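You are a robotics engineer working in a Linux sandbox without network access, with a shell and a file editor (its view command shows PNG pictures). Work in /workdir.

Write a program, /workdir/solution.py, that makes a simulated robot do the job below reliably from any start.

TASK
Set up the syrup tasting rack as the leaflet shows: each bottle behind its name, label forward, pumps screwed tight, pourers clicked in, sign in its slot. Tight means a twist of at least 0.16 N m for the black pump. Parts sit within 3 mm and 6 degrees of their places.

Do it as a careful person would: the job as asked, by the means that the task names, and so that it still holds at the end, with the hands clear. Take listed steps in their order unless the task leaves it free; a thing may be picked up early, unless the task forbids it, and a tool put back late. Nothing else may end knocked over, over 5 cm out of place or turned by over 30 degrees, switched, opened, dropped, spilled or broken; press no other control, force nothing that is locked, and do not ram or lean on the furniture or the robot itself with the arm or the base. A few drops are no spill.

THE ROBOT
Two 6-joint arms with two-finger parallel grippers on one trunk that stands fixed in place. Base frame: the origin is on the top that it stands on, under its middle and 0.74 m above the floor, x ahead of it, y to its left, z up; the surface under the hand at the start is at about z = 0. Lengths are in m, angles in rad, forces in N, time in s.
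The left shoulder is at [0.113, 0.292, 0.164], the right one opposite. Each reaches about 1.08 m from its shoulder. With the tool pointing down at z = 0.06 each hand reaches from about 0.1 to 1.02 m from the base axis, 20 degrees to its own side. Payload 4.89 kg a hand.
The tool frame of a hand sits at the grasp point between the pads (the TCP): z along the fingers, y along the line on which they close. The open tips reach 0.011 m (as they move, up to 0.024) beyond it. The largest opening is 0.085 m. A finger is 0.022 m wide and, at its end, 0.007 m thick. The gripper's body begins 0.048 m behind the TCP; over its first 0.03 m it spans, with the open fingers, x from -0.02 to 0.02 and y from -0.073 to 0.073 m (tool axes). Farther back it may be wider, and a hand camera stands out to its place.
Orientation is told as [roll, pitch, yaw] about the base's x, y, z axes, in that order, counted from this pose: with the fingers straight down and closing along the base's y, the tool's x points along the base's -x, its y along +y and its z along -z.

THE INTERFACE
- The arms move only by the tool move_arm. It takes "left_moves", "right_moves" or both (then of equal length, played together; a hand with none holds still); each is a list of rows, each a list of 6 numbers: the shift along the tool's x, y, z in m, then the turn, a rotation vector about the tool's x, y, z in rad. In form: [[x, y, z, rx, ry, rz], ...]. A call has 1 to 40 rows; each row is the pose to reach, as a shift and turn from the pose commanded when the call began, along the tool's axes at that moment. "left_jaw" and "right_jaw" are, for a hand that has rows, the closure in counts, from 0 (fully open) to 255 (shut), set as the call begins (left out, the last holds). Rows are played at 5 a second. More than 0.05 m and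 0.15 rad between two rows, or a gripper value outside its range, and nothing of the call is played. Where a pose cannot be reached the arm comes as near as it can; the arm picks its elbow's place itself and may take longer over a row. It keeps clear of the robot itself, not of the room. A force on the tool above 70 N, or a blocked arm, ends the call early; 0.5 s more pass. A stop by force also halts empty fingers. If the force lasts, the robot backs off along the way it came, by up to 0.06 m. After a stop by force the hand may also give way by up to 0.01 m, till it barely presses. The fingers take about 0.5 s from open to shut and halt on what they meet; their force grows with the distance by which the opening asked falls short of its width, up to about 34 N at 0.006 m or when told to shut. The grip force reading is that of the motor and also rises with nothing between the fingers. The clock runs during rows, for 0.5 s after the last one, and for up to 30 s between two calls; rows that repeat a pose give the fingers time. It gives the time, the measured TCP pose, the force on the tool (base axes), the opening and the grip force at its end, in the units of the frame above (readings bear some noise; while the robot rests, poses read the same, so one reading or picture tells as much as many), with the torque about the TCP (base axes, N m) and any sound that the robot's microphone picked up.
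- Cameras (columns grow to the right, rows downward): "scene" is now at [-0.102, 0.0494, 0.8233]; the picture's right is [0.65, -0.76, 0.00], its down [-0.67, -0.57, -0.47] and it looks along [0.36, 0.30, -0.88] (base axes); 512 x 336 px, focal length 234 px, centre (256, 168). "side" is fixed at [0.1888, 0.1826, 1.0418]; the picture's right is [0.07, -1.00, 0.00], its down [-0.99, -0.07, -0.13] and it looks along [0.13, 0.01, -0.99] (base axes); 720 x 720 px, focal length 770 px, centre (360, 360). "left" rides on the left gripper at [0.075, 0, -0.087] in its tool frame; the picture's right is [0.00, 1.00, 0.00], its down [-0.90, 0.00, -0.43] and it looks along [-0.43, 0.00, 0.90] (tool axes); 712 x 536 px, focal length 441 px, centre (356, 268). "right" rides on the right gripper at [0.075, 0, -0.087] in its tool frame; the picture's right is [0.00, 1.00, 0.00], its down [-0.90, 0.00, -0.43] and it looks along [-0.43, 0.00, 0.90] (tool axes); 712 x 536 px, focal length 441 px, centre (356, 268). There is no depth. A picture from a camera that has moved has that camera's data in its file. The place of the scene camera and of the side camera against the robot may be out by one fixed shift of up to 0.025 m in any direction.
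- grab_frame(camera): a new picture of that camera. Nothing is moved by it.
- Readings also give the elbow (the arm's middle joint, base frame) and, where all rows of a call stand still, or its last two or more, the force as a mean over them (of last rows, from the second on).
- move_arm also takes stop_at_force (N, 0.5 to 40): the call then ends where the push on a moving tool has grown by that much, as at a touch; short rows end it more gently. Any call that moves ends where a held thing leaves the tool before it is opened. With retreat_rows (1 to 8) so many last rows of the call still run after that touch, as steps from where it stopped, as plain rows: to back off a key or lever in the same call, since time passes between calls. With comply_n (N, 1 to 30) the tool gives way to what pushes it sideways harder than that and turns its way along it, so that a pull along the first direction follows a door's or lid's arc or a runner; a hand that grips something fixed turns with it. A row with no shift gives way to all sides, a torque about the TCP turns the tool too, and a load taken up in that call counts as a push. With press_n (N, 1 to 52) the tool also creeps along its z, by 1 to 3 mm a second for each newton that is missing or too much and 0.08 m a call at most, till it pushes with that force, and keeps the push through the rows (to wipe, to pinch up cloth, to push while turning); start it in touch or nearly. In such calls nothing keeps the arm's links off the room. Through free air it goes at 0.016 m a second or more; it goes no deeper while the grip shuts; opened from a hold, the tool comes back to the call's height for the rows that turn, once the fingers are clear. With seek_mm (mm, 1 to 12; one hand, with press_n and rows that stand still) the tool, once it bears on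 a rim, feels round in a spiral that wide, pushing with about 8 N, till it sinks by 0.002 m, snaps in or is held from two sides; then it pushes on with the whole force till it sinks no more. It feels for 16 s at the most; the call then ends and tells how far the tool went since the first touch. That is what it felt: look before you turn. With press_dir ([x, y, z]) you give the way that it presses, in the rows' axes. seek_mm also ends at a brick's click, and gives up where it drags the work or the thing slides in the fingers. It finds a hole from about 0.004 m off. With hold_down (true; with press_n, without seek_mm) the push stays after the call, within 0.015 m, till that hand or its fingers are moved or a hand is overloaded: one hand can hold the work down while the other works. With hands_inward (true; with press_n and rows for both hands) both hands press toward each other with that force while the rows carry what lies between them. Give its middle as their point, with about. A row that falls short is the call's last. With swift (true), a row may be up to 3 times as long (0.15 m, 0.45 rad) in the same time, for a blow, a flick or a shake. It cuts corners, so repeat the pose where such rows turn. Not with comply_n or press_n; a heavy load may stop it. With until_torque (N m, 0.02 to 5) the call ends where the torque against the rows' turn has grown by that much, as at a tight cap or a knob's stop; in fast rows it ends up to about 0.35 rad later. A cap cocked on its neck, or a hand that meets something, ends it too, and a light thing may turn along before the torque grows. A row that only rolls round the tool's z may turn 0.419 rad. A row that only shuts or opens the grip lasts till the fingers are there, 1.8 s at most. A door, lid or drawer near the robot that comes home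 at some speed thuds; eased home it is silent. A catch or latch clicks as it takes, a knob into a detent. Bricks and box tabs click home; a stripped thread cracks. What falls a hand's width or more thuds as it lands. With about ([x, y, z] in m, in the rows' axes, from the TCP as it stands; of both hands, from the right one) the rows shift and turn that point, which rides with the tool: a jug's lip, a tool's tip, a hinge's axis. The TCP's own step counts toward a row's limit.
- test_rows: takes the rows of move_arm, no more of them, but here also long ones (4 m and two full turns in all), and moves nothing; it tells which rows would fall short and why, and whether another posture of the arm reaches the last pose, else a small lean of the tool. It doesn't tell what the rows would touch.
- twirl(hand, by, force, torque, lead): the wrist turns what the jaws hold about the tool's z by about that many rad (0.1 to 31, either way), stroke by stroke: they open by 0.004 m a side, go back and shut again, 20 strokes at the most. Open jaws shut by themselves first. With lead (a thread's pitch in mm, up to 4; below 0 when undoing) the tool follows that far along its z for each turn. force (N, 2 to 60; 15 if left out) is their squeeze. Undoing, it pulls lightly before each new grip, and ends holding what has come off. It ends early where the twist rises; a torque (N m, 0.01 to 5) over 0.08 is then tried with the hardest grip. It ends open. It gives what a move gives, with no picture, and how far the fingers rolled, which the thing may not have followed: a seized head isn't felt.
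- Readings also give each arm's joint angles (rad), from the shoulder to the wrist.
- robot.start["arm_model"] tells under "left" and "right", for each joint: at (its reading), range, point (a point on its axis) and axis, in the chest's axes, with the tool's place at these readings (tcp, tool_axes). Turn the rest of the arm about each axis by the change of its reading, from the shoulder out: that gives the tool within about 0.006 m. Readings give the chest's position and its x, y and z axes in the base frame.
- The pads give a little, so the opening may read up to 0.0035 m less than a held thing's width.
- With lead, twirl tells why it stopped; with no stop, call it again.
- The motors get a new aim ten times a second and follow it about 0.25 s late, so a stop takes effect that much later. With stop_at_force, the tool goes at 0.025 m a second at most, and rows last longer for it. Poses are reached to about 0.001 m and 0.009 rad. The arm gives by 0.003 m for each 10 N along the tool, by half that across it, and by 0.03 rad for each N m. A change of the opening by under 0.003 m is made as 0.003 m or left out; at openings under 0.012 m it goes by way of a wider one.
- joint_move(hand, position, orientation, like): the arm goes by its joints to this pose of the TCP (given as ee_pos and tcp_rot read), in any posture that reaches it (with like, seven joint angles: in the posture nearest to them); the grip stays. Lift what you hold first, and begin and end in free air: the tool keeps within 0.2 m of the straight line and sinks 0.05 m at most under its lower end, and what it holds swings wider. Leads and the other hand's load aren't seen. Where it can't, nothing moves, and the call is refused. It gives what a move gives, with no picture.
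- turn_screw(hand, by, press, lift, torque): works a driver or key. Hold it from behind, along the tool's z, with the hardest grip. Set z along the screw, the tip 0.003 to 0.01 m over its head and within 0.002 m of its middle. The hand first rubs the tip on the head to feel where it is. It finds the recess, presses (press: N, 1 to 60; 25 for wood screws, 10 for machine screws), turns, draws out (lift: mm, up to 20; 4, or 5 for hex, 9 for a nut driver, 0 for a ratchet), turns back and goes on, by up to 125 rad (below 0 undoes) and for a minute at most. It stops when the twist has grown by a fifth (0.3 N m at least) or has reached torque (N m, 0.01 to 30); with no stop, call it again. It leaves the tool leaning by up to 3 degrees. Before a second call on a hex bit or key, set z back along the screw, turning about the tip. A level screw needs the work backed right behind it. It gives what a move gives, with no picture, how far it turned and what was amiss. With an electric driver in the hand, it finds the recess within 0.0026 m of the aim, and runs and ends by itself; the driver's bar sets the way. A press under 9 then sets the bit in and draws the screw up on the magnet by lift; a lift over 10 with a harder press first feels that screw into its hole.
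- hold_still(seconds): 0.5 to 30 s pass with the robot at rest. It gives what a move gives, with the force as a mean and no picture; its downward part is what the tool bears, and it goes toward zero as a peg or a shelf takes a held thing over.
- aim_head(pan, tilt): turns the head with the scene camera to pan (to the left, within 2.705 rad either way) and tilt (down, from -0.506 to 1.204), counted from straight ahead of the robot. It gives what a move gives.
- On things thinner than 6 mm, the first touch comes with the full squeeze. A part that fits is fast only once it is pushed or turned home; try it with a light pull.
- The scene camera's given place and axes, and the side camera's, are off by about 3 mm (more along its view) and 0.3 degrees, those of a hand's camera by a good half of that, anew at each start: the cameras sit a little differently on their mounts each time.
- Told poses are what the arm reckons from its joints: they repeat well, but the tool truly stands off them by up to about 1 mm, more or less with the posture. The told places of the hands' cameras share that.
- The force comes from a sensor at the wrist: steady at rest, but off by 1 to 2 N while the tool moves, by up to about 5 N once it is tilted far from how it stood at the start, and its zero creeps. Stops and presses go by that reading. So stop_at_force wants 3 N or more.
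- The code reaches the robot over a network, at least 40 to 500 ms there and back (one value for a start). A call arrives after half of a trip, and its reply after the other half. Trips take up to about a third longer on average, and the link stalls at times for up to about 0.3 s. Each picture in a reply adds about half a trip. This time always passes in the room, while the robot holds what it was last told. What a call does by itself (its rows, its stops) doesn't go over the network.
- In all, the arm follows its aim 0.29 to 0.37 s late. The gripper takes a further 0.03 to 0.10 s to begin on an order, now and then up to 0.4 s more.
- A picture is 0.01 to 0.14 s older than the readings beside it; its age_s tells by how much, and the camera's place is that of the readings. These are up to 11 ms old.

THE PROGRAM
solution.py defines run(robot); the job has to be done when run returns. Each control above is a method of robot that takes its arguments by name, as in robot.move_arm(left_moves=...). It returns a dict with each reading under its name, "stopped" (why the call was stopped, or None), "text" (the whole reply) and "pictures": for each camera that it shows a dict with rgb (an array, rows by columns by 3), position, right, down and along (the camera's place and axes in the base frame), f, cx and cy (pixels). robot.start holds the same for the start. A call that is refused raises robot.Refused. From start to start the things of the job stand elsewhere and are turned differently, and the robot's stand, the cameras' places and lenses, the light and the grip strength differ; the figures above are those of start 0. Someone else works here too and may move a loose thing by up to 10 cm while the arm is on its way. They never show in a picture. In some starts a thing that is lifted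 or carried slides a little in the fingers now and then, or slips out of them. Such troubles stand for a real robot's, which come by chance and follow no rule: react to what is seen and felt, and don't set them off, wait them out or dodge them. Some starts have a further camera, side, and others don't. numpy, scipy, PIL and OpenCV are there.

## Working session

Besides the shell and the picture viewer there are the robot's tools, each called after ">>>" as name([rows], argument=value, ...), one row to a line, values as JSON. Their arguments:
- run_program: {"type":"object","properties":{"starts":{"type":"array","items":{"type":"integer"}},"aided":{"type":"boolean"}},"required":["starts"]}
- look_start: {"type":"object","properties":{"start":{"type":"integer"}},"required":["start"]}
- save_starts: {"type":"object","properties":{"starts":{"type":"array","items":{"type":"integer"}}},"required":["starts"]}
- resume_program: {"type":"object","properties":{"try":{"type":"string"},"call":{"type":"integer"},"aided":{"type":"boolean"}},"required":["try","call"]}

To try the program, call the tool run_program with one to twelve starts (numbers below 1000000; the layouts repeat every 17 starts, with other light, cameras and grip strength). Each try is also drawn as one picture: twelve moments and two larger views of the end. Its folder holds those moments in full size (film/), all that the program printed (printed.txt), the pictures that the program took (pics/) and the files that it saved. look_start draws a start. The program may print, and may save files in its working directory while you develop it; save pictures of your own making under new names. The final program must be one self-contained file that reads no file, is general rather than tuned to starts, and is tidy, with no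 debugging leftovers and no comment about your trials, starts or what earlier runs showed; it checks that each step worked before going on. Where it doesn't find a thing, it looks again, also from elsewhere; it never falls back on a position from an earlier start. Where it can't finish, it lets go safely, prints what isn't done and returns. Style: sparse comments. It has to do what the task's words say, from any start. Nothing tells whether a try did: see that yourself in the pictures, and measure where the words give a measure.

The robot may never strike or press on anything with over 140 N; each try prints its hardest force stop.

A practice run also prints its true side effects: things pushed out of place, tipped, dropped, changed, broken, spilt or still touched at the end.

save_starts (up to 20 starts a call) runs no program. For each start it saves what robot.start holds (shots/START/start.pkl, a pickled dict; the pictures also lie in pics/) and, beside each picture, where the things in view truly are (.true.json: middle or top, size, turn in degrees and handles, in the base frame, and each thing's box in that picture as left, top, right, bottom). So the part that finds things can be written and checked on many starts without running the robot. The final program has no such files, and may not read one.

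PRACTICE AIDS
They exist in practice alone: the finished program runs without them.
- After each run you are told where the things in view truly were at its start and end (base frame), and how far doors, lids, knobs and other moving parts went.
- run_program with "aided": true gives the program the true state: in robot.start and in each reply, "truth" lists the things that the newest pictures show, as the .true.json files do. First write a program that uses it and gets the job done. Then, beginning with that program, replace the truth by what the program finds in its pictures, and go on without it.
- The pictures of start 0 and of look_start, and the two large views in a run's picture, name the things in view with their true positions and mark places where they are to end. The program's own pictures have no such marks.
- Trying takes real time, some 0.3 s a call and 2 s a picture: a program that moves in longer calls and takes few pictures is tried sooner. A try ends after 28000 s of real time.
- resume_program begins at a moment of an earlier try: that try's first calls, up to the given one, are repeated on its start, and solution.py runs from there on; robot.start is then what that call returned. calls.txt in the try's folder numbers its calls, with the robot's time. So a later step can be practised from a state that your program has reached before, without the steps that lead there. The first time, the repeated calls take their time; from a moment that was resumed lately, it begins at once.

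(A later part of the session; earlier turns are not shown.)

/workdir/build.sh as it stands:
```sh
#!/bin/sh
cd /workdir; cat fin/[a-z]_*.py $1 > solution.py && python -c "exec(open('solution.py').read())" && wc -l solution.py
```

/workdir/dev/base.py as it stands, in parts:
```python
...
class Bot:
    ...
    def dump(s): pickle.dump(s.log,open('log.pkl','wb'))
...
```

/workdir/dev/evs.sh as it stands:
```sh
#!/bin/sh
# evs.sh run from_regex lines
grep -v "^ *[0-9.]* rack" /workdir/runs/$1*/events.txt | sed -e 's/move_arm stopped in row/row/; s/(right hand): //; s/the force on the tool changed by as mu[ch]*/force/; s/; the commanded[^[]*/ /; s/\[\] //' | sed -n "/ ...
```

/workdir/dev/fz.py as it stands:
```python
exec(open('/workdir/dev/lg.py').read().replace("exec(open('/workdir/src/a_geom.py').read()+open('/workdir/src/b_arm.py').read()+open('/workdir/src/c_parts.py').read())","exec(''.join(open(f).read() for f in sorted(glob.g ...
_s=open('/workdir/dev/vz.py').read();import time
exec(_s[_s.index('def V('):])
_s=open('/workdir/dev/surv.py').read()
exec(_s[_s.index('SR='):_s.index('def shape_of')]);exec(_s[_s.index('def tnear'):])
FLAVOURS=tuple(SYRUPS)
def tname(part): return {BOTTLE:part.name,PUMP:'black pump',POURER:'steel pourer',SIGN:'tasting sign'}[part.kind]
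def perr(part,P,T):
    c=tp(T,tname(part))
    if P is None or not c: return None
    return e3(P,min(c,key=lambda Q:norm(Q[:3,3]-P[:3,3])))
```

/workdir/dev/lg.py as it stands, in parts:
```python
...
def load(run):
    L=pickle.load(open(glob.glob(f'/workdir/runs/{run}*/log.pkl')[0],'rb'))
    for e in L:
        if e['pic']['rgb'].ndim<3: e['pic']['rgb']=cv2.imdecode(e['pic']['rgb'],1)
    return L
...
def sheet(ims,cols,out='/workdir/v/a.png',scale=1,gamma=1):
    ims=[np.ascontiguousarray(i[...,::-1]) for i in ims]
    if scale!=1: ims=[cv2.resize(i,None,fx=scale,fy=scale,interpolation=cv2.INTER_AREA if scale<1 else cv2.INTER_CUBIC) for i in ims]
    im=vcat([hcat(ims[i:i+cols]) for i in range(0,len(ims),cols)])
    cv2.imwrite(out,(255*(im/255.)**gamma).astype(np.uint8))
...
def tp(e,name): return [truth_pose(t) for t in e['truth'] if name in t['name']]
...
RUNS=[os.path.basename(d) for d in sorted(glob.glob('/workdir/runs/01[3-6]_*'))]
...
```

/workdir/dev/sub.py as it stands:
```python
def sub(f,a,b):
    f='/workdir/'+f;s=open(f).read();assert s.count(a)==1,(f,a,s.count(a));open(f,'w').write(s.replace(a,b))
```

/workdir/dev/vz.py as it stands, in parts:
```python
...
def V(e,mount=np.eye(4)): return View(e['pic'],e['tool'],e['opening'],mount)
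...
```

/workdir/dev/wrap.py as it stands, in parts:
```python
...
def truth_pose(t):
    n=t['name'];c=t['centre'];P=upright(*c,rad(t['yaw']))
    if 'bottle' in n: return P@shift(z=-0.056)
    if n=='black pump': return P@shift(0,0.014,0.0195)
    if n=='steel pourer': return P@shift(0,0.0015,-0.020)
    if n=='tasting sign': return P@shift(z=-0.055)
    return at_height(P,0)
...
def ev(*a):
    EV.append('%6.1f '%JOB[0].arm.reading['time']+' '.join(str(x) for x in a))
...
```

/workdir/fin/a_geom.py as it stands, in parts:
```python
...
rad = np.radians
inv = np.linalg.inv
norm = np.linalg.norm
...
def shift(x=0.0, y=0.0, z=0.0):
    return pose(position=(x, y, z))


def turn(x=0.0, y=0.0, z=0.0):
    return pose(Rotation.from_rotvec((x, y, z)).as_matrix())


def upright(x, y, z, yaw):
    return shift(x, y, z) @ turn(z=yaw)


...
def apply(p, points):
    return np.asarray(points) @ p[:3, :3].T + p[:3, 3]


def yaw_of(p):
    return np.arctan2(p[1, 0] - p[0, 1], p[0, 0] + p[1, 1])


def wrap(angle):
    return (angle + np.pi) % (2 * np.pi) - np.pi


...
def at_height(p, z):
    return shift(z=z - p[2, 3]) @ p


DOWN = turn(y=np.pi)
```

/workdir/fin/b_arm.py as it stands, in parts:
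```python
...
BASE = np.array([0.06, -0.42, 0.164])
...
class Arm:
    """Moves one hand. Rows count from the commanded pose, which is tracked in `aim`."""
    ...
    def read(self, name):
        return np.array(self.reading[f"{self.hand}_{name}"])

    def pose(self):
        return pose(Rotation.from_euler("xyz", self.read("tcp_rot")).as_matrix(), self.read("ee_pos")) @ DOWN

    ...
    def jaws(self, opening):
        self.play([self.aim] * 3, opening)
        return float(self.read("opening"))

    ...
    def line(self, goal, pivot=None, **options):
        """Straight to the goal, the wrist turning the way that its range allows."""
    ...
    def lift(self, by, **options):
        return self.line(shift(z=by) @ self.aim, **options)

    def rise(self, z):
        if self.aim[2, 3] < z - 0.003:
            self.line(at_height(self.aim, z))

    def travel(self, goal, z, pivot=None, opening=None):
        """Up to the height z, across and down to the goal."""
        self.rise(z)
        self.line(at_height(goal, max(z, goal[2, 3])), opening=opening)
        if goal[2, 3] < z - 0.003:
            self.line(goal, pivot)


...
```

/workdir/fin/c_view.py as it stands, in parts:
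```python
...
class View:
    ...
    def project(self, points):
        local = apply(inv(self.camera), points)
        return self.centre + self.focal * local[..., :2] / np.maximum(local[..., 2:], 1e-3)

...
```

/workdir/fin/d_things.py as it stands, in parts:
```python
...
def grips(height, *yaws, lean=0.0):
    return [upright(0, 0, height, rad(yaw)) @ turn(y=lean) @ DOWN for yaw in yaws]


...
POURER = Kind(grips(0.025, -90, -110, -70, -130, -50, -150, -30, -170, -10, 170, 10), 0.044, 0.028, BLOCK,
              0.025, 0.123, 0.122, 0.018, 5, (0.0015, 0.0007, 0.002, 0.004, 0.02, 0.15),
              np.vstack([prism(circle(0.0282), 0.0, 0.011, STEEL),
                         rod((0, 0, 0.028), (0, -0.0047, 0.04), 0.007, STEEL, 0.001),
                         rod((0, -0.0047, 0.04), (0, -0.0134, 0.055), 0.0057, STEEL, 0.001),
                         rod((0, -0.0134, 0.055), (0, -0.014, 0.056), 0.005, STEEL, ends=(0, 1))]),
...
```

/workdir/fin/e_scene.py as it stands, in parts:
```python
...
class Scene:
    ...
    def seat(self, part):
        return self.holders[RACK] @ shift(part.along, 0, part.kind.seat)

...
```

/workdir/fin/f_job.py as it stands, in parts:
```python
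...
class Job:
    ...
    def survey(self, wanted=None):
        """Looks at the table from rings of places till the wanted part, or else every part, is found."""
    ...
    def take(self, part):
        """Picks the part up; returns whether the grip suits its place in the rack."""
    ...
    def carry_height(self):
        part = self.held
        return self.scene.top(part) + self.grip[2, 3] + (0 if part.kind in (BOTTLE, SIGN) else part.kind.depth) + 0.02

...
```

```bash
cd /workdir && cat > /tmp/a.py <<'E'
exec(open('dev/fz.py').read())
ims=[]
for r,name,idx,pick in (('023_start114','blueberry',range(20,40),None),('023_start115','blueberry',range(26,46),None),('023_start113','black pump',range(37,62),lambda t:t['centre'][1]<-.15)):
    L=load(r);c=[]
    for i in idx:
        e=L[i];T=[t for t in e['truth'] if name in t['name'] and (pick is None or pick(t))]
        if not T: continue
        v=V(e,e['mount']);uv=v.project(np.array(T[0]['centre']))
        if 40<uv[0]<670 and 40<uv[1]<480: c.append((norm(v.camera[:3,3]-T[0]['centre']),i,uv,T[0]))
    c.sort(key=lambda x:x[0]);print(r,len(c),c[0][3] if c else None)
    for _,i,uv,t in c[:8:2]:
        im=np.pad(L[i]['pic']['rgb'],((150,150),(150,150),(0,0)));x,y=uv.astype(int)+150
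        ims.append(im[y-100:y+100,x-100:x+100])
sheet(ims,4,scale=2)
E
python /tmp/a.py
```

```text
023_start114 9 {'name': 'blueberry sample bottle', 'centre': [0.442, 0.484, 0.033], 'size': [0.05, 0.05, 0.112], 'yaw': 161.0, 'tilt': 90, 'foot_top_z': [-0.003, 0.068]}
023_start115 15 {'name': 'blueberry sample bottle', 'centre': [0.456, 0.019, 0.025], 'size': [0.05, 0.05, 0.112], 'yaw': 145.0, 'tilt': 90, 'foot_top_z': [0.0, 0.05]}
023_start113 0 None
```

View /workdir/v/a.png

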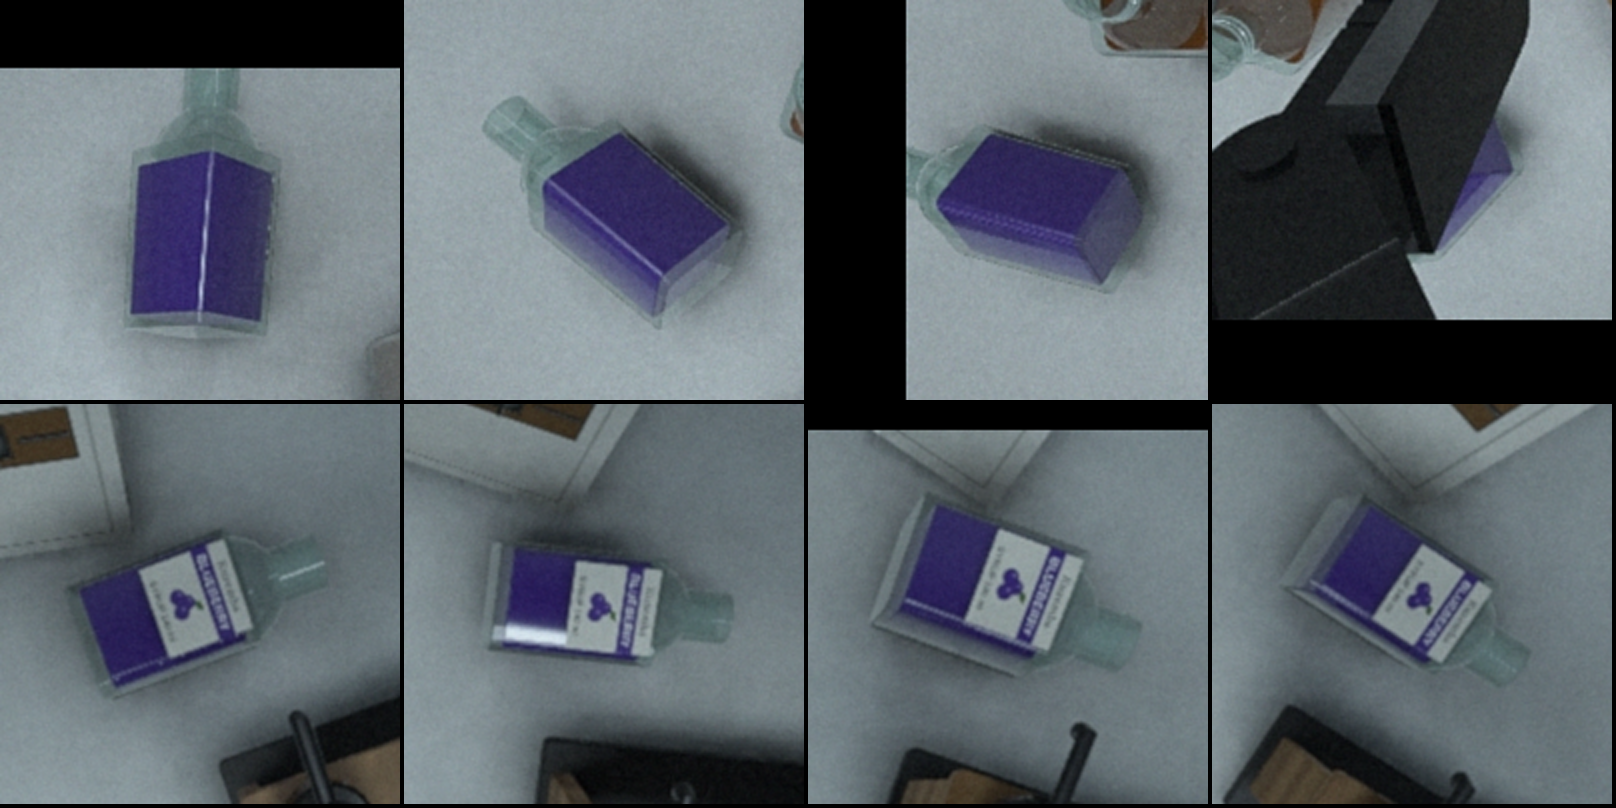

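View /workdir/runs/023_start113/film.png

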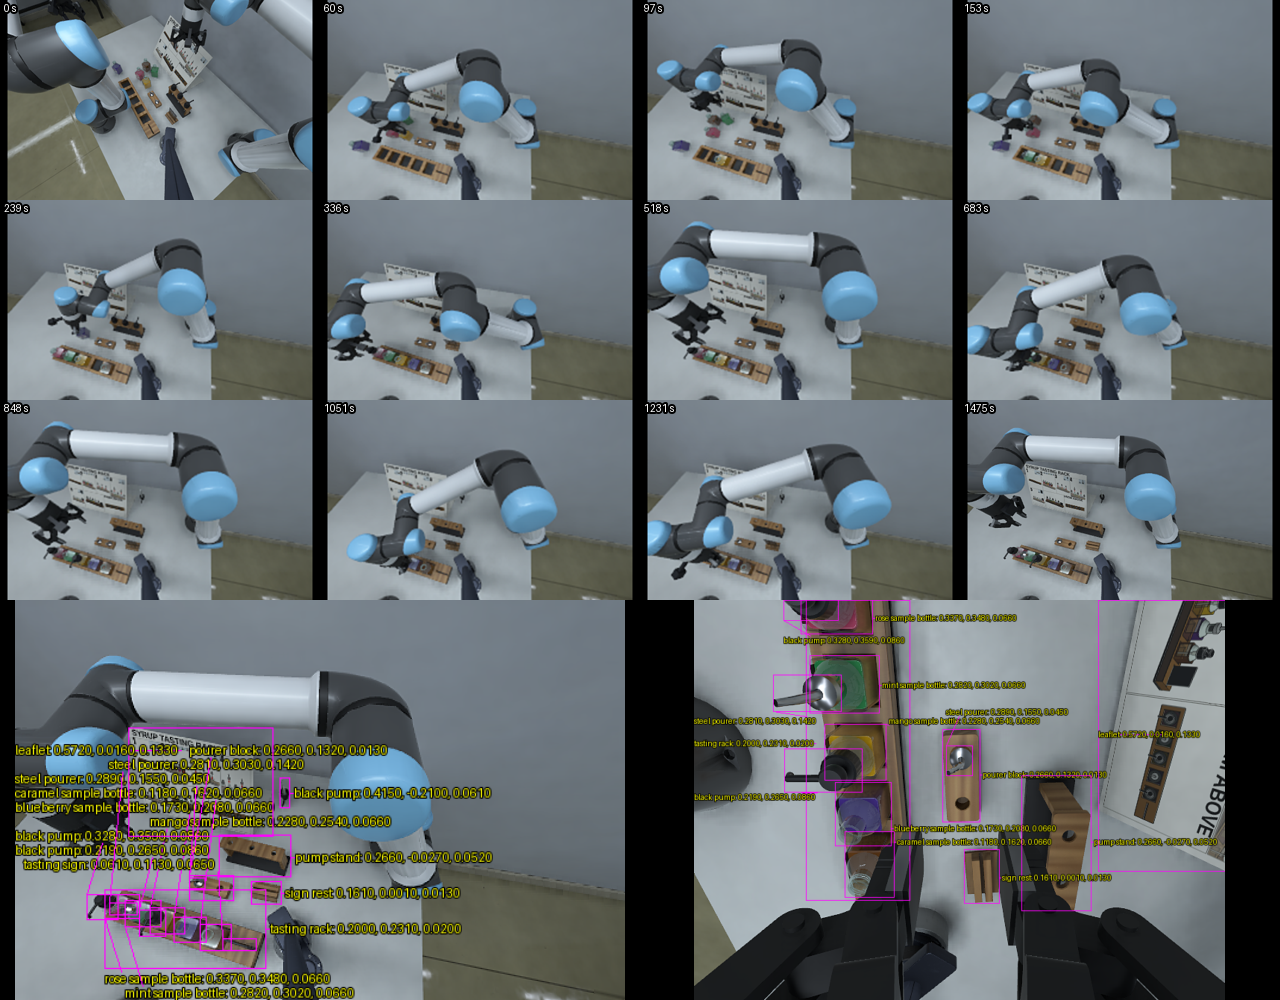

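```bash
cd /workdir && cat > /tmp/a.py <<'E'
exec(open('dev/fz.py').read())
L=load('023_start113')
print([t for t in L[0]['truth']+L[1]['truth']+L[3]['truth'] if t['name']=='leaflet'][:1])
for i in (36,37): print([t for t in L[i]['truth'] if t['name']=='black pump' and t['centre'][2]>.1], L[i]['tool'][:3,3])
ims=[L[i]['pic']['rgb'][40:440,200:520] for i in (36,37,46)]
L=load('023_start116');ims+=[e['pic']['rgb'][40:440,200:520] for e in L if e['tag']=='insert' and 'pump' in e['part']][:2]
sheet(ims,5,gamma=.7)
E
python /tmp/a.py
```

```text
[{'name': 'leaflet', 'centre': [0.572, 0.016, 0.133], 'size': [0.42, 0.193, 0.265], 'yaw': -139.0, 'tilt': 0, 'foot_top_z': [0.0, 0.265]}]
[{'name': 'black pump', 'centre': [0.221, 0.262, 0.206], 'size': [0.034, 0.062, 0.121], 'yaw': -139.0, 'tilt': 6, 'foot_top_z': [0.143, 0.27]}] [0.2 0.3 0.2]
[{'name': 'black pump', 'centre': [0.221, 0.262, 0.197], 'size': [0.034, 0.062, 0.121], 'yaw': -137.0, 'tilt': 6, 'foot_top_z': [0.134, 0.261]}] [0.2 0.3 0.2]
```

View /workdir/v/a.png

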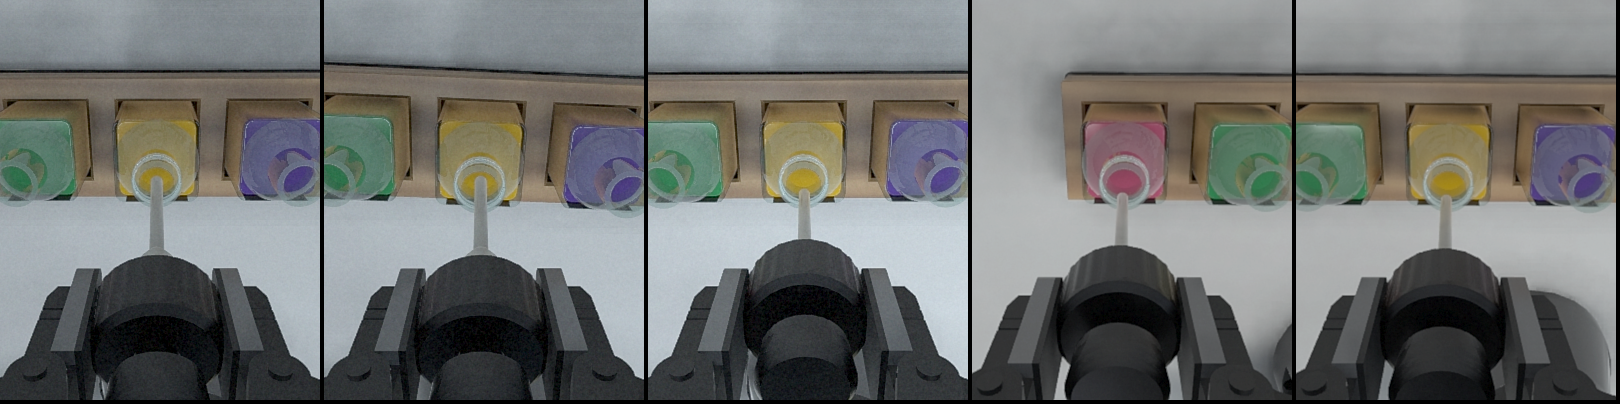

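```bash
cd /workdir && cat > dev/hold_set.py <<'E'
exec(open('dev/fz.py').read())
S=[]
for d in sorted(glob.glob('runs/02[2-9]_*/log.pkl')+glob.glob('runs/03*/log.pkl')):
    L=pickle.load(open(d,'rb'))
    for i,e in enumerate(L):
        if e['tag']=='insert':
            part=[p for p in Scene().parts if p.name==e['held']][0]
            c=[t for t in e['truth'] if tname(part) in t['name'] and 'block' not in t['name']]
            if not c: continue
            N=e['tool']@inv(e['grip'])
            t=min(c,key=lambda t:norm(truth_pose(t)[:3,3]-N[:3,3]))
            off=(inv(truth_pose(t))@shift(*t['centre']))[:3,3]
            dd=e['tool'][:3,:3].T@(np.array(t['centre'])-apply(N,off))*1000
            dy=np.degrees(wrap(rad(t['yaw'])-yaw_of(N)));tl=np.degrees(np.arccos(N[2,2]))
            S.append(dict(run=d.split('/')[1],i=i,name=part.name,pic=e['pic'],tool=e['tool'],opening=e['opening'],mount=e['mount'],grip=e['grip'],t=t,off=off,dd=dd,tl=tl))
            if norm(dd)>2.5 or abs(t['tilt']-tl)>1.6 or abs(dy)>3: print(S[-1]['run'],i,part.name,dd,'yaw %.1f'%dy,'tilt',t['tilt'],'nominal %.1f'%tl)
pickle.dump(S,open('cache/holds.pkl','wb'));print(len(S))
for r in RUNS:
    L=pickle.load(open(f'runs/{r}/log.pkl','rb'));g=None
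    for e in L:
        if e['cam']!='right' or e['tag'] not in('gripped','over'): continue
        c=[t for t in e['truth'] if e['part'] in t['name']]
        if not c: continue
        t=min(c,key=lambda t:norm(np.array(t['centre'])-e['tool'][:3,3]+(0,0,.03)))
        loc=apply(inv(e['tool']),t['centre'])*1000;y=t['yaw']-np.degrees(yaw_of(e['tool']@DOWN));tl=np.degrees(np.arccos(-e['tool'][2,2]))
        if e['tag']=='gripped': g=(loc,y,tl)
        elif g and g[2]<5:
            dy=(y-g[1]+180)%360-180
            if norm(loc-g[0])>2.5 or abs(t['tilt']-tl)>1.6 or abs(dy)>3: print(r,e['part'],loc-g[0],'yaw %.1f'%dy,'tilt',t['tilt'],'nominal %.1f'%tl)
E
python dev/hold_set.py
```

```text
022_start111 49 blueberry pourer [-2.   0.4 -0.6] yaw 3.5 tilt 0 nominal 0.2
023_start113 31 rose pump [ 0.8  0.5 -1.3] yaw -0.5 tilt 2 nominal 0.3
023_start113 36 mango pump [ 3.4  0.1 -8.1] yaw 0.5 tilt 6 nominal 0.3
023_start113 37 mango pump [ 3.5 -0.3 -8.3] yaw -0.1 tilt 6 nominal 0.5
023_start119 40 rose pump [ 1.2  0.4 -2.6] yaw 0.5 tilt 2 nominal 0.1
023_start120 20 caramel [-0.4 -0.3  5. ] yaw -0.3 tilt 0 nominal 0.2
023_start120 33 mango pump [ 0.1  0.1 -3. ] yaw -0.1 tilt 2 nominal 0.2
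94
014_start38 mango [-0.2  0.   2.8] yaw 0.1 tilt 0 nominal 0.1
014_start41 black pump [ 0.5 -0.1 -3.1] yaw -0.1 tilt 2 nominal 0.3
014_start41 steel pourer [-0.1  0.   0.3] yaw 12.4 tilt 0 nominal 0.2
014_start43 black pump [ 1.4  0.8 -2. ] yaw 0.1 tilt 2 nominal 0.3
014_start43 black pump [ 1.7  0.8 -3.5] yaw 0.1 tilt 3 nominal 0.1
014_start47 caramel [-1.9  1.7  0.1] yaw 0.1 tilt 0 nominal 0.3
015_start60 mango [0.4 0.8 5.4] yaw -0.1 tilt 1 nominal 0.3
015_start60 caramel [ 0.4 -0.   5.8] yaw 0.2 tilt 0 nominal 0.3
015_start60 black pump [ 2.8 -1.8 -2.7] yaw 0.6 tilt 3 nominal 0.4
015_start60 black pump [ 2.4 -1.9 -2.5] yaw 0.2 tilt 3 nominal 0.3
016_start101 black pump [-3.  -0.2  0.6] yaw 0.1 tilt 0 nominal 0.3
016_start105 mint [ 0.7 -0.2  7.8] yaw -0.1 tilt 0 nominal 0.4
016_start105 black pump [ 0.5  0.2 -2.1] yaw 0.7 tilt 2 nominal 0.4
016_start108 black pump [ 1.7 -0.  -6.5] yaw 0.1 tilt 3 nominal 0.2
016_start55 mint [0.  1.1 9.2] yaw -0.0 tilt 0 nominal 0.3
016_start55 black pump [ 1.9  0.4 -5.3] yaw -0.1 tilt 4 nominal 0.4
```

```bash
cd /workdir
dev/evs.sh 023_start119 '== blueberry call' 150 | grep -v "^ *[0-9.]* recheck True" | awk '/== mango pump/{s=1} /== mint pourer/{s=0} !s' | head -70
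```

```text
 150.6 == blueberry call 96
 175.2    call 112 row 8 force [358.2 235.8 124.8] [0.3, -0.2, -1.8]
 177.5 lower False [-0.1  0.4  7.  -0.  -0.  -0.1]
 183.4    call 117 row 8 force [356.4 314.4 124.8] [-0.2, -0.5, -1.7]
 185.9 lower False [-0.6  0.   7.  -0.  -0.   0.3]
 191.9    call 122 row 8 force [476.8 301.3 125. ] [-0.4, -0.4, -1.8]
 194.4 lower False [ 0.5 -0.2  7.2 -0.2 -0.1 -0.2]
 200.8    call 127 row 8 force [364.2 442.  124.8] [0.0, -0.2, -1.8]
 203.3 lower False [-1.3  1.1  7.1  0.3  0.3 -0. ]
 204.5    call 129 row 2 force [363.7 441.1 125. ] [0.2, -0.2, -1.7]
 242.9 update True 4 mount [ 0.2  1.9  0.9 -0.1  0.1 -0.1] pic 25
 275.9    call 167 row 8 force [357.5 235.7 121.9] [-0.1, -0.1, -1.4]
 278.4 lower True [-0.5  0.3  4.1  0.3  0.  -0. ]
 306.3 hold [-0.3 -0.4  0.9  0.   0.2 -0. ] [ 0.4 -0.1 -0.9  0.3  0. ] pic 30
 307.8    call 187 row 8 force [219.  198.3 128.4] [-0.3, -0.1, -2.2]
 310.4 lower True [-0.6 -0.5 -0.5 -0.1  0.1 -0.1]
 318.0 inspect [-0.6 -0.8 -0.5 -0.3]
 318.0 == caramel call 194
 342.8    call 210 row 8 force [357.3 234.5 117.3] [0.6, -0.3, -1.6]
 345.6 lower True [-0.9 -0.5 -0.3 -0.1  0.2 -0.1]
 373.1 hold [-0.8 -0.4  1.8  0.   0.1 -0.4] [ 0.2  1.  -0.8  0.1  1. ] pic 36
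 374.6    call 230 row 8 force [206.2 127.6 128.8] [0.3, 1.2, -2.1]
 377.3 lower True [-0.1  0.3 -1.  -0.1 -0.1  0. ]
 384.8 inspect [ 2.2 -0.1 -0.9 -0.1]
 384.8 == rose pump call 237
 413.5 hold [-0.1  0.1 -4.3 -0.   0.6  0.7] [-0.2 -0.9  1.7 -1.2  2. ] pic 40
 414.9    call 256 row 18 force [259.7 410.2 137.4] [0.1, 0.1, 0.8]
 419.9 lower True [ 0.  -0.   1.5 -0.  -0.   0.1]
 427.4 inspect [0.2 0.8 0.6 0.6]
 529.9    call 303 row 7 the torque grew by the amount asked; th [259.7 409.9 131.3] [-1.3, 1.0, 0.0]
 546.9 screwed
 551.8 inspect [ 0.5  1.  -7.3  0.1]
 894.8 == mint pourer call 490
 901.2 recheck raised it is not where it was
 901.2 inspect raised it is not where it was
 940.1 update True 4 mount [ 0.2  1.9  0.9 -0.1  0.1 -0.1] pic 59
 948.5 recheck False [-212.2  -51.2   87.4  166.1    0. ] pic 60
 948.5 inspect [  -0.4    1.8  -10.6 -166.4]
 959.4    call 528 row 1 the held thing left the tool; the comma [248.7 339.7 145.9] [-1.3, 0.4, 0.9]
 996.6 update True 4 mount [ 0.2  1.9  0.9 -0.1  0.1 -0.1] pic 66
1005.3 recheck raised it is not where it was
1005.3 inspect raised it is not where it was
1044.4 update True 4 mount [ 0.2  1.9  0.9 -0.1  0.1 -0.1] pic 73
1053.5 recheck False [-212.4  -52.1   86.3  133.5    0. ] pic 74
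1053.5 inspect [  0.1   1.  -11.7 161. ]
1072.7    call 590 row 3 force [247.9 339.5 140.1] [-0.8, 0.9, -1.9]
1081.5 recheck False [-208.   -50.    76.6  100.4    0. ] pic 75
1081.5 inspect [  3.1   5.1 -21.4 128. ]
1102.7    call 605 row 3 force [251.2 336.4 132.3] [-0.1, 2.5, 0.3]
1111.5 recheck raised it is not where it was
1111.5 inspect raised it is not where it was
1150.1 update True 4 mount [ 0.2  1.9  0.9 -0.1  0.1 -0.1] pic 82
1158.6 recheck False [-208.6  -51.1   91.2  177.8    0. ] pic 83
1158.6 inspect [   3.     3.6   -6.8 -154.7]
1169.1    call 645 row 9 the held thing left the tool; the comma [248.3 336.7 149.4] [-0.7, 0.8, -0.2]
1208.0 update True 4 mount [ 0.2  1.9  0.9 -0.1  0.1 -0.1] pic 89
1216.4 recheck False [-213.6  -50.7   87.5  164.1    0. ] pic 90
1216.4 inspect [  -1.6    1.6  -10.5 -168.3]
1234.1    call 680 row 3 force [248.2 340.9 142. ] [-1.8, 0.3, 0.3]
1243.0 recheck False [-214.   -48.2   78.8 -164.4    0. ] pic 91
1243.0 inspect [  -3.4    3.7  -19.2 -136.9]
1257.1    call 693 row 3 force [249.8 341.3 133.8] [-2.4, -1.0, 0.6]
1266.0 recheck raised it is not where it was
1266.0 inspect raised it is not where it was
1270.2 == blueberry pourer call 703
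1274.4 recheck False [ -85.1 -113.6   96.6  132.2    0. ] pic 93
1274.4 inspect [ -2.6   5.1  -1.4 159.8]
1321.9 update True 4 mount [ 0.2  1.9  0.9 -0.1  0.1 -0.1] pic 99
1340.1 recheck False [-0.6 -0.3  0.  -2.   0. ] pic 101
1365.4 hold [ 1.6 -0.2 -1.6 -0.  -0.7 -0.1] [-0.8  0.8  2.1 -0.3  0. ] pic 104
```

```bash
cd /workdir && cat > dev/layouts.py <<'E'
import json
def layout(s):
    T={}
    for f in glob.glob(f'/workdir/shots/{s}/**/*.true.json',recursive=True):
        d=json.load(open(f));d=d if isinstance(d,list) else [v for v in d.values() if isinstance(v,list)][0]
        for t in d: T[(t['name'],tuple(t['centre']))]=t
    return dict(truth=list(T.values()))
E
cat > /tmp/a.py <<'E'
exec(open('dev/fz.py').read());exec(open('dev/layouts.py').read())
for s in range(17):
    T=layout(s);R=tp(T,'rack')[0];l=tp(T,'leaflet')
    if not l: print(s,'none');continue
    l=inv(R)@l[0]
    foot=apply(l,[(-.21,-.096,0),(.21,-.096,0)])[:,:2]
    b=np.array([(inv(R)@p)[:2,3] for p in tp(T,'bottle')]);st=inv(R)@tp(T,'pump stand')[0]
    d=min(apply(inv(l),np.c_[b,0*b[:,0]])[:,1]*-1-.096)
    print(s,'leaflet',l[:2,3]*100,'yaw %.0f'%np.degrees(yaw_of(l)),'foot',foot.ravel()*100,'rear bottle',b[b[:,1].argmax()]*100,'gap %.0f'%(d*100),'stand',st[:2,3]*100,'r',np.sort([norm(p[:2,3]-BASE[:2]) for p in tp(T,'bottle')])[-2:]*100)
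E
python /tmp/a.py
```

```text
0 leaflet [-12.4  45.6] yaw 13 foot [-30.7  31.5  10.2  40.9] rear bottle [-11.6  23.2] gap 12 stand [ 4.1 27.5] r [91.5 92.2]
1 leaflet [-18.7  43.7] yaw -8 foot [-40.8  37.1   0.8  31.3] rear bottle [-6.4 26.3] gap 6 stand [18.3 23.7] r [78.2 87.5]
2 leaflet [-19.2  45.3] yaw 1 foot [-40.1  35.3   1.9  36. ] rear bottle [-13.5  30.7] gap 5 stand [ 5.  21.2] r [75.7 88.9]
3 leaflet [-8.8 47.8] yaw -11 foot [-31.3  42.3  10.   34.3] rear bottle [-9.3 28.6] gap 9 stand [ 7.  26.9] r [85.1 87. ]
4 leaflet [-19.  48.] yaw 5 foot [-39.1  36.6   2.7  40.2] rear bottle [-14.1  32.5] gap 6 stand [ 6.  29.9] r [80.2 89.2]
5 leaflet [-6.5 43. ] yaw -5 foot [-28.2  35.3  13.6  31.6] rear bottle [-4.2 25.2] gap 8 stand [11.4 21.6] r [70.5 82.4]
6 leaflet [-3.3 48.5] yaw -13 foot [-25.9  43.9  15.   34.4] rear bottle [-5.1 26.7] gap 12 stand [15.8 24.7] r [80.8 89.7]
7 leaflet [-9.4 47.5] yaw -5 foot [-31.2  39.7  10.7  36.1] rear bottle [-9.5 25.3] gap 12 stand [ 7.1 25.6] r [84.1 86.9]
8 leaflet [-19.7  41.9] yaw -0 foot [-40.7  32.3   1.3  32.3] rear bottle [-13.1  24.9] gap 7 stand [ 2.6 24.5] r [81. 93.]
9 leaflet [-17.7  44.8] yaw 23 foot [-33.2  27.7   5.4  44.1] rear bottle [-7.6 26.5] gap 7 stand [15.1 28.7] r [78.5 86.5]
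10 leaflet [-10.9  48.6] yaw 12 foot [-29.4  34.9  11.7  43.6] rear bottle [-23.2  25.6] gap 10 stand [ 2.8 26.8] r [79.3 85.5]
11 leaflet [-14.   40.6] yaw 0 foot [-35.  31.   7.  31.] rear bottle [-15.8  22.5] gap 9 stand [11.9 23.8] r [79.5 94.6]
12 leaflet [-11.1  42.1] yaw 10 foot [-30.1  29.   11.3  36.3] rear bottle [-16.9  22.8] gap 8 stand [ 2.4 21.9] r [86.8 92.9]
13 leaflet [-16.2  49.8] yaw -7 foot [-38.2  42.9   3.4  37.7] rear bottle [-15.7  27.1] gap 12 stand [14.9 24.7] r [80.9 91.8]
14 leaflet [-28.   41.3] yaw 10 foot [-47.   28.2  -5.6  35.5] rear bottle [-20.3  26.6] gap 6 stand [ 8.7 30. ] r [76.7 87.6]
15 leaflet [-24.3  45.2] yaw 8 foot [-43.7  32.8  -2.1  38.6] rear bottle [-10.4  20.9] gap 16 stand [-5.1 30.3] r [82.6 86.1]
16 leaflet [-3.2 49.7] yaw -11 foot [-25.6  44.3  15.6  36.3] rear bottle [-19.4  31.2] gap 12 stand [11.6 25.9] r [80.1 91.3]
```

```bash
cd /workdir && tail -3 runs/023_start116/calls.txt | cut -c1-200; cat > dev/x_twist.py <<'E'

def run(robot):
    arm=Arm(robot,'right',robot.hold_still(seconds=0.5))
    def T(name,near):
        g=robot.grab_frame(camera='right');c=[t for t in g['truth'] if name in t['name'] and 'block' not in t['name']]
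        return min(c,key=lambda t:norm(np.array(t['centre'])[:2]-near))
    for near in ((.186,.248),(.302,.332)):
        P=upright(near[0],near[1],.122,rad(-145))@shift(0,.0015,0);g=POURER.grips[0]
        arm.travel(at_height(P@g,.2),.24,opening=.044)
        t=T('pourer',near);print(t)
        P=truth_pose(t);arm.line(P@g);print(arm.jaws(0.0))
        for a in (5,5,5,10,-10,-10,-5):
            arm.line(arm.aim@turn(z=rad(a)))
            print(a,arm.read('torque')[2],T('pourer',near)['yaw'],T('bottle',near)['yaw'],T('pourer',near)['centre'],[l for l in arm.reading['text'].splitlines() if 'heard' in l])
        for k in range(3):
            arm.lift(.002);print('lift',arm.read('contact_force'),T('pourer',near)['centre'],T('bottle',near)['centre'])
        arm.lift(-.006)
        arm.jaws(.044);arm.rise(.2)
E
cat > dev/tp.py <<'E'

def truth_pose(t):
    n=t['name'];c=t['centre'];P=upright(*c,rad(t['yaw']))
    if 'bottle' in n: return P@shift(z=-0.056)
    if n=='black pump': return P@shift(0,0.014,0.0195)
    if n=='steel pourer': return P@shift(0,0.0015,-0.020)
    if n=='tasting sign': return P@shift(z=-0.055)
    return at_height(P,0)
E
./build.sh "dev/tp.py dev/x_twist.py"
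```

```text
486 962.3 s grab_frame
487 964.1 s move_arm
488 966.8 s move_arm
1083 solution.py
```

>>> resume_program(try="023_start116", call=488, aided=true)

```text
start 116: the program ran to its end; ended at 1050 s after 92 calls; force stops 0; side effects: none; picture: runs/024_start116/film.png
truly, at the start (base frame, m): tasting rack middle [0.215, 0.267, 0.02], turned -144.0 degrees; rose sample bottle middle [0.411, 0.262, 0.056], turned -120.0 degrees; mint sample bottle middle [0.409, 0.128, 0.056], turned -157.0 degrees; mango sample bottle middle [0.36, 0.21, 0.056], turned -137.0 degrees; blueberry sample bottle middle [0.53, 0.319, 0.056], turned -137.0 degrees; caramel sample bottle middle [0.536, 0.171, 0.056], turned -108.0 degrees; tasting sign middle [0.18, 0.061, 0.061], turned -132.0 degrees; black pump middle [0.369, 0.023, 0.084], turned 59.0 degrees; black pump middle [0.334, -0.035, 0.084], turned 59.0 degrees; black pump middle [0.298, -0.093, 0.084], turned 59.0 degrees; steel pourer middle [0.302, 0.166, 0.045], turned -143.0 degrees; steel pourer middle [0.25, 0.127, 0.045], turned -143.0 degrees; leaflet middle [0.684, 0.097, 0.133], turned -134.0 degrees; pump stand middle [0.321, -0.027, 0.052], turned -31.0 degrees; pourer block middle [0.277, 0.145, 0.013], turned -143.0 degrees; sign rest middle [0.18, 0.061, 0.013], turned -132.0 degrees
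truly, at the end (base frame, m): tasting rack middle [0.216, 0.267, 0.02], turned -144.0 degrees; rose sample bottle middle [0.362, 0.372, 0.066], turned -145.0 degrees; mint sample bottle middle [0.303, 0.33, 0.066], turned -147.0 degrees; mango sample bottle middle [0.245, 0.288, 0.066], turned -145.0 degrees; blueberry sample bottle middle [0.186, 0.246, 0.066], turned -147.0 degrees; caramel sample bottle middle [0.128, 0.204, 0.066], turned -145.0 degrees; tasting sign middle [0.067, 0.161, 0.065], turned -144.0 degrees; black pump middle [0.119, 0.215, 0.086], turned -145.0 degrees; black pump middle [0.236, 0.299, 0.086], turned -144.0 degrees; black pump middle [0.354, 0.384, 0.086], turned -145.0 degrees; steel pourer middle [0.186, 0.248, 0.143], turned -144.0 degrees; steel pourer middle [0.302, 0.332, 0.143], turned -143.0 degrees; pourer block middle [0.277, 0.145, 0.013], turned -143.0 degrees; sign rest middle [0.18, 0.061, 0.013], turned -132.0 degrees; pump stand middle [0.321, -0.027, 0.052], turned -31.0 degrees
{'name': 'steel pourer', 'centre': [0.186, 0.248, 0.142], 'size': [0.028, 0.031, 0.076], 'yaw': -145.0, 'tilt': 0, 'foot_top_z': [0.104, 0.18]}
0.0281
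5 0.01 -150.0 -147.0 [0.186, 0.248, 0.142] ['heard: pop']
5 0.01 -154.0 -147.0 [0.186, 0.248, 0.142] []
5 0.01 -160.0 -147.0 [0.186, 0.248, 0.142] []
10 0.01 -169.0 -147.0 [0.186, 0.248, 0.142] []
-10 0.01 -160.0 -147.0 [0.186, 0.248, 0.142] []
-10 0.01 -150.0 -147.0 [0.186, 0.248, 0.142] []
-5 0.01 -144.0 -147.0 [0.186, 0.248, 0.142] []
lift [ 0.3  0.4 -0.8] [0.186, 0.248, 0.144] [0.186, 0.246, 0.066]
lift [ 0.2  0.4 -0.9] [0.186, 0.248, 0.146] [0.186, 0.246, 0.066]
lift [ 0.3  0.2 -1. ] [0.186, 0.248, 0.148] [0.186, 0.246, 0.066]
{'name': 'steel pourer', 'centre': [0.302, 0.332, 0.142], 'size': [0.028, 0.031, 0.076], 'yaw': -144.0, 'tilt': 0, 'foot_top_z': [0.104, 0.18]}
0.0281
5 0.02 -148.0 -147.0 [0.302, 0.332, 0.142] ['heard: pop']
5 0.01 -153.0 -147.0 [0.302, 0.332, 0.142] []
5 0.0 -158.0 -147.0 [0.302, 0.332, 0.142] []
10 0.01 -168.0 -147.0 [0.302, 0.332, 0.142] []
-10 0.0 -158.0 -147.0 [0.302, 0.332, 0.142] []
-10 -0.01 -148.0 -147.0 [0.302, 0.332, 0.142] []
-5 0.02 -143.0 -147.0 [0.302, 0.331, 0.142] []
lift [ 0.5  0.5 -1.3] [0.302, 0.331, 0.144] [0.303, 0.33, 0.066]
lift [ 0.6  0.5 -1.5] [0.302, 0.331, 0.146] [0.303, 0.33, 0.066]
lift [ 0.4  0.4 -1.4] [0.302, 0.331, 0.148] [0.303, 0.33, 0.066]
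```

```bash
cd /workdir
cat > dev/x_drop.py <<'E'

def work(s):
    s.survey();P=s.scene.parts
    rng=np.random.default_rng(int(P[0].pose[0,3]*1e7)%100000)
    near=sorted(P[:5],key=lambda p:norm(p.pose[:2,3]-BASE[:2]))[:3]
    for part in [P[10],P[8],P[9],P[5],P[6]]+[near[i] for i in rng.permutation(3)[:2]]:
        try:
            s.take(part);h=s.carry_height();a=s.arm
            if rng.random()<.65:
                a.rise(a.aim[2,3]+rng.uniform(.3,1)*(h-a.aim[2,3]))
            else:
                g=s.scene.seat(part)[:3,3];f=rng.uniform(.1,.7)
                a.rise(h);a.line(shift(*((g-a.aim[:3,3])*f)[:2])@a.aim)
            ev('drop',part.name,a.aim[:3,3]*1000);a.jaws(part.kind.opening);s.held=None;a.rise(.3)
        except Trouble as t:
            print(part.name,t);s.held=None;s.arm.jaws(.06);s.arm.rise(.3)
    Scene.update=lambda *a:True
    CUR[0]='dropped';s.survey()
Job.work=work
E
./build.sh "dev/wrap.py dev/x_drop.py"
```

```text
1149 solution.py
```

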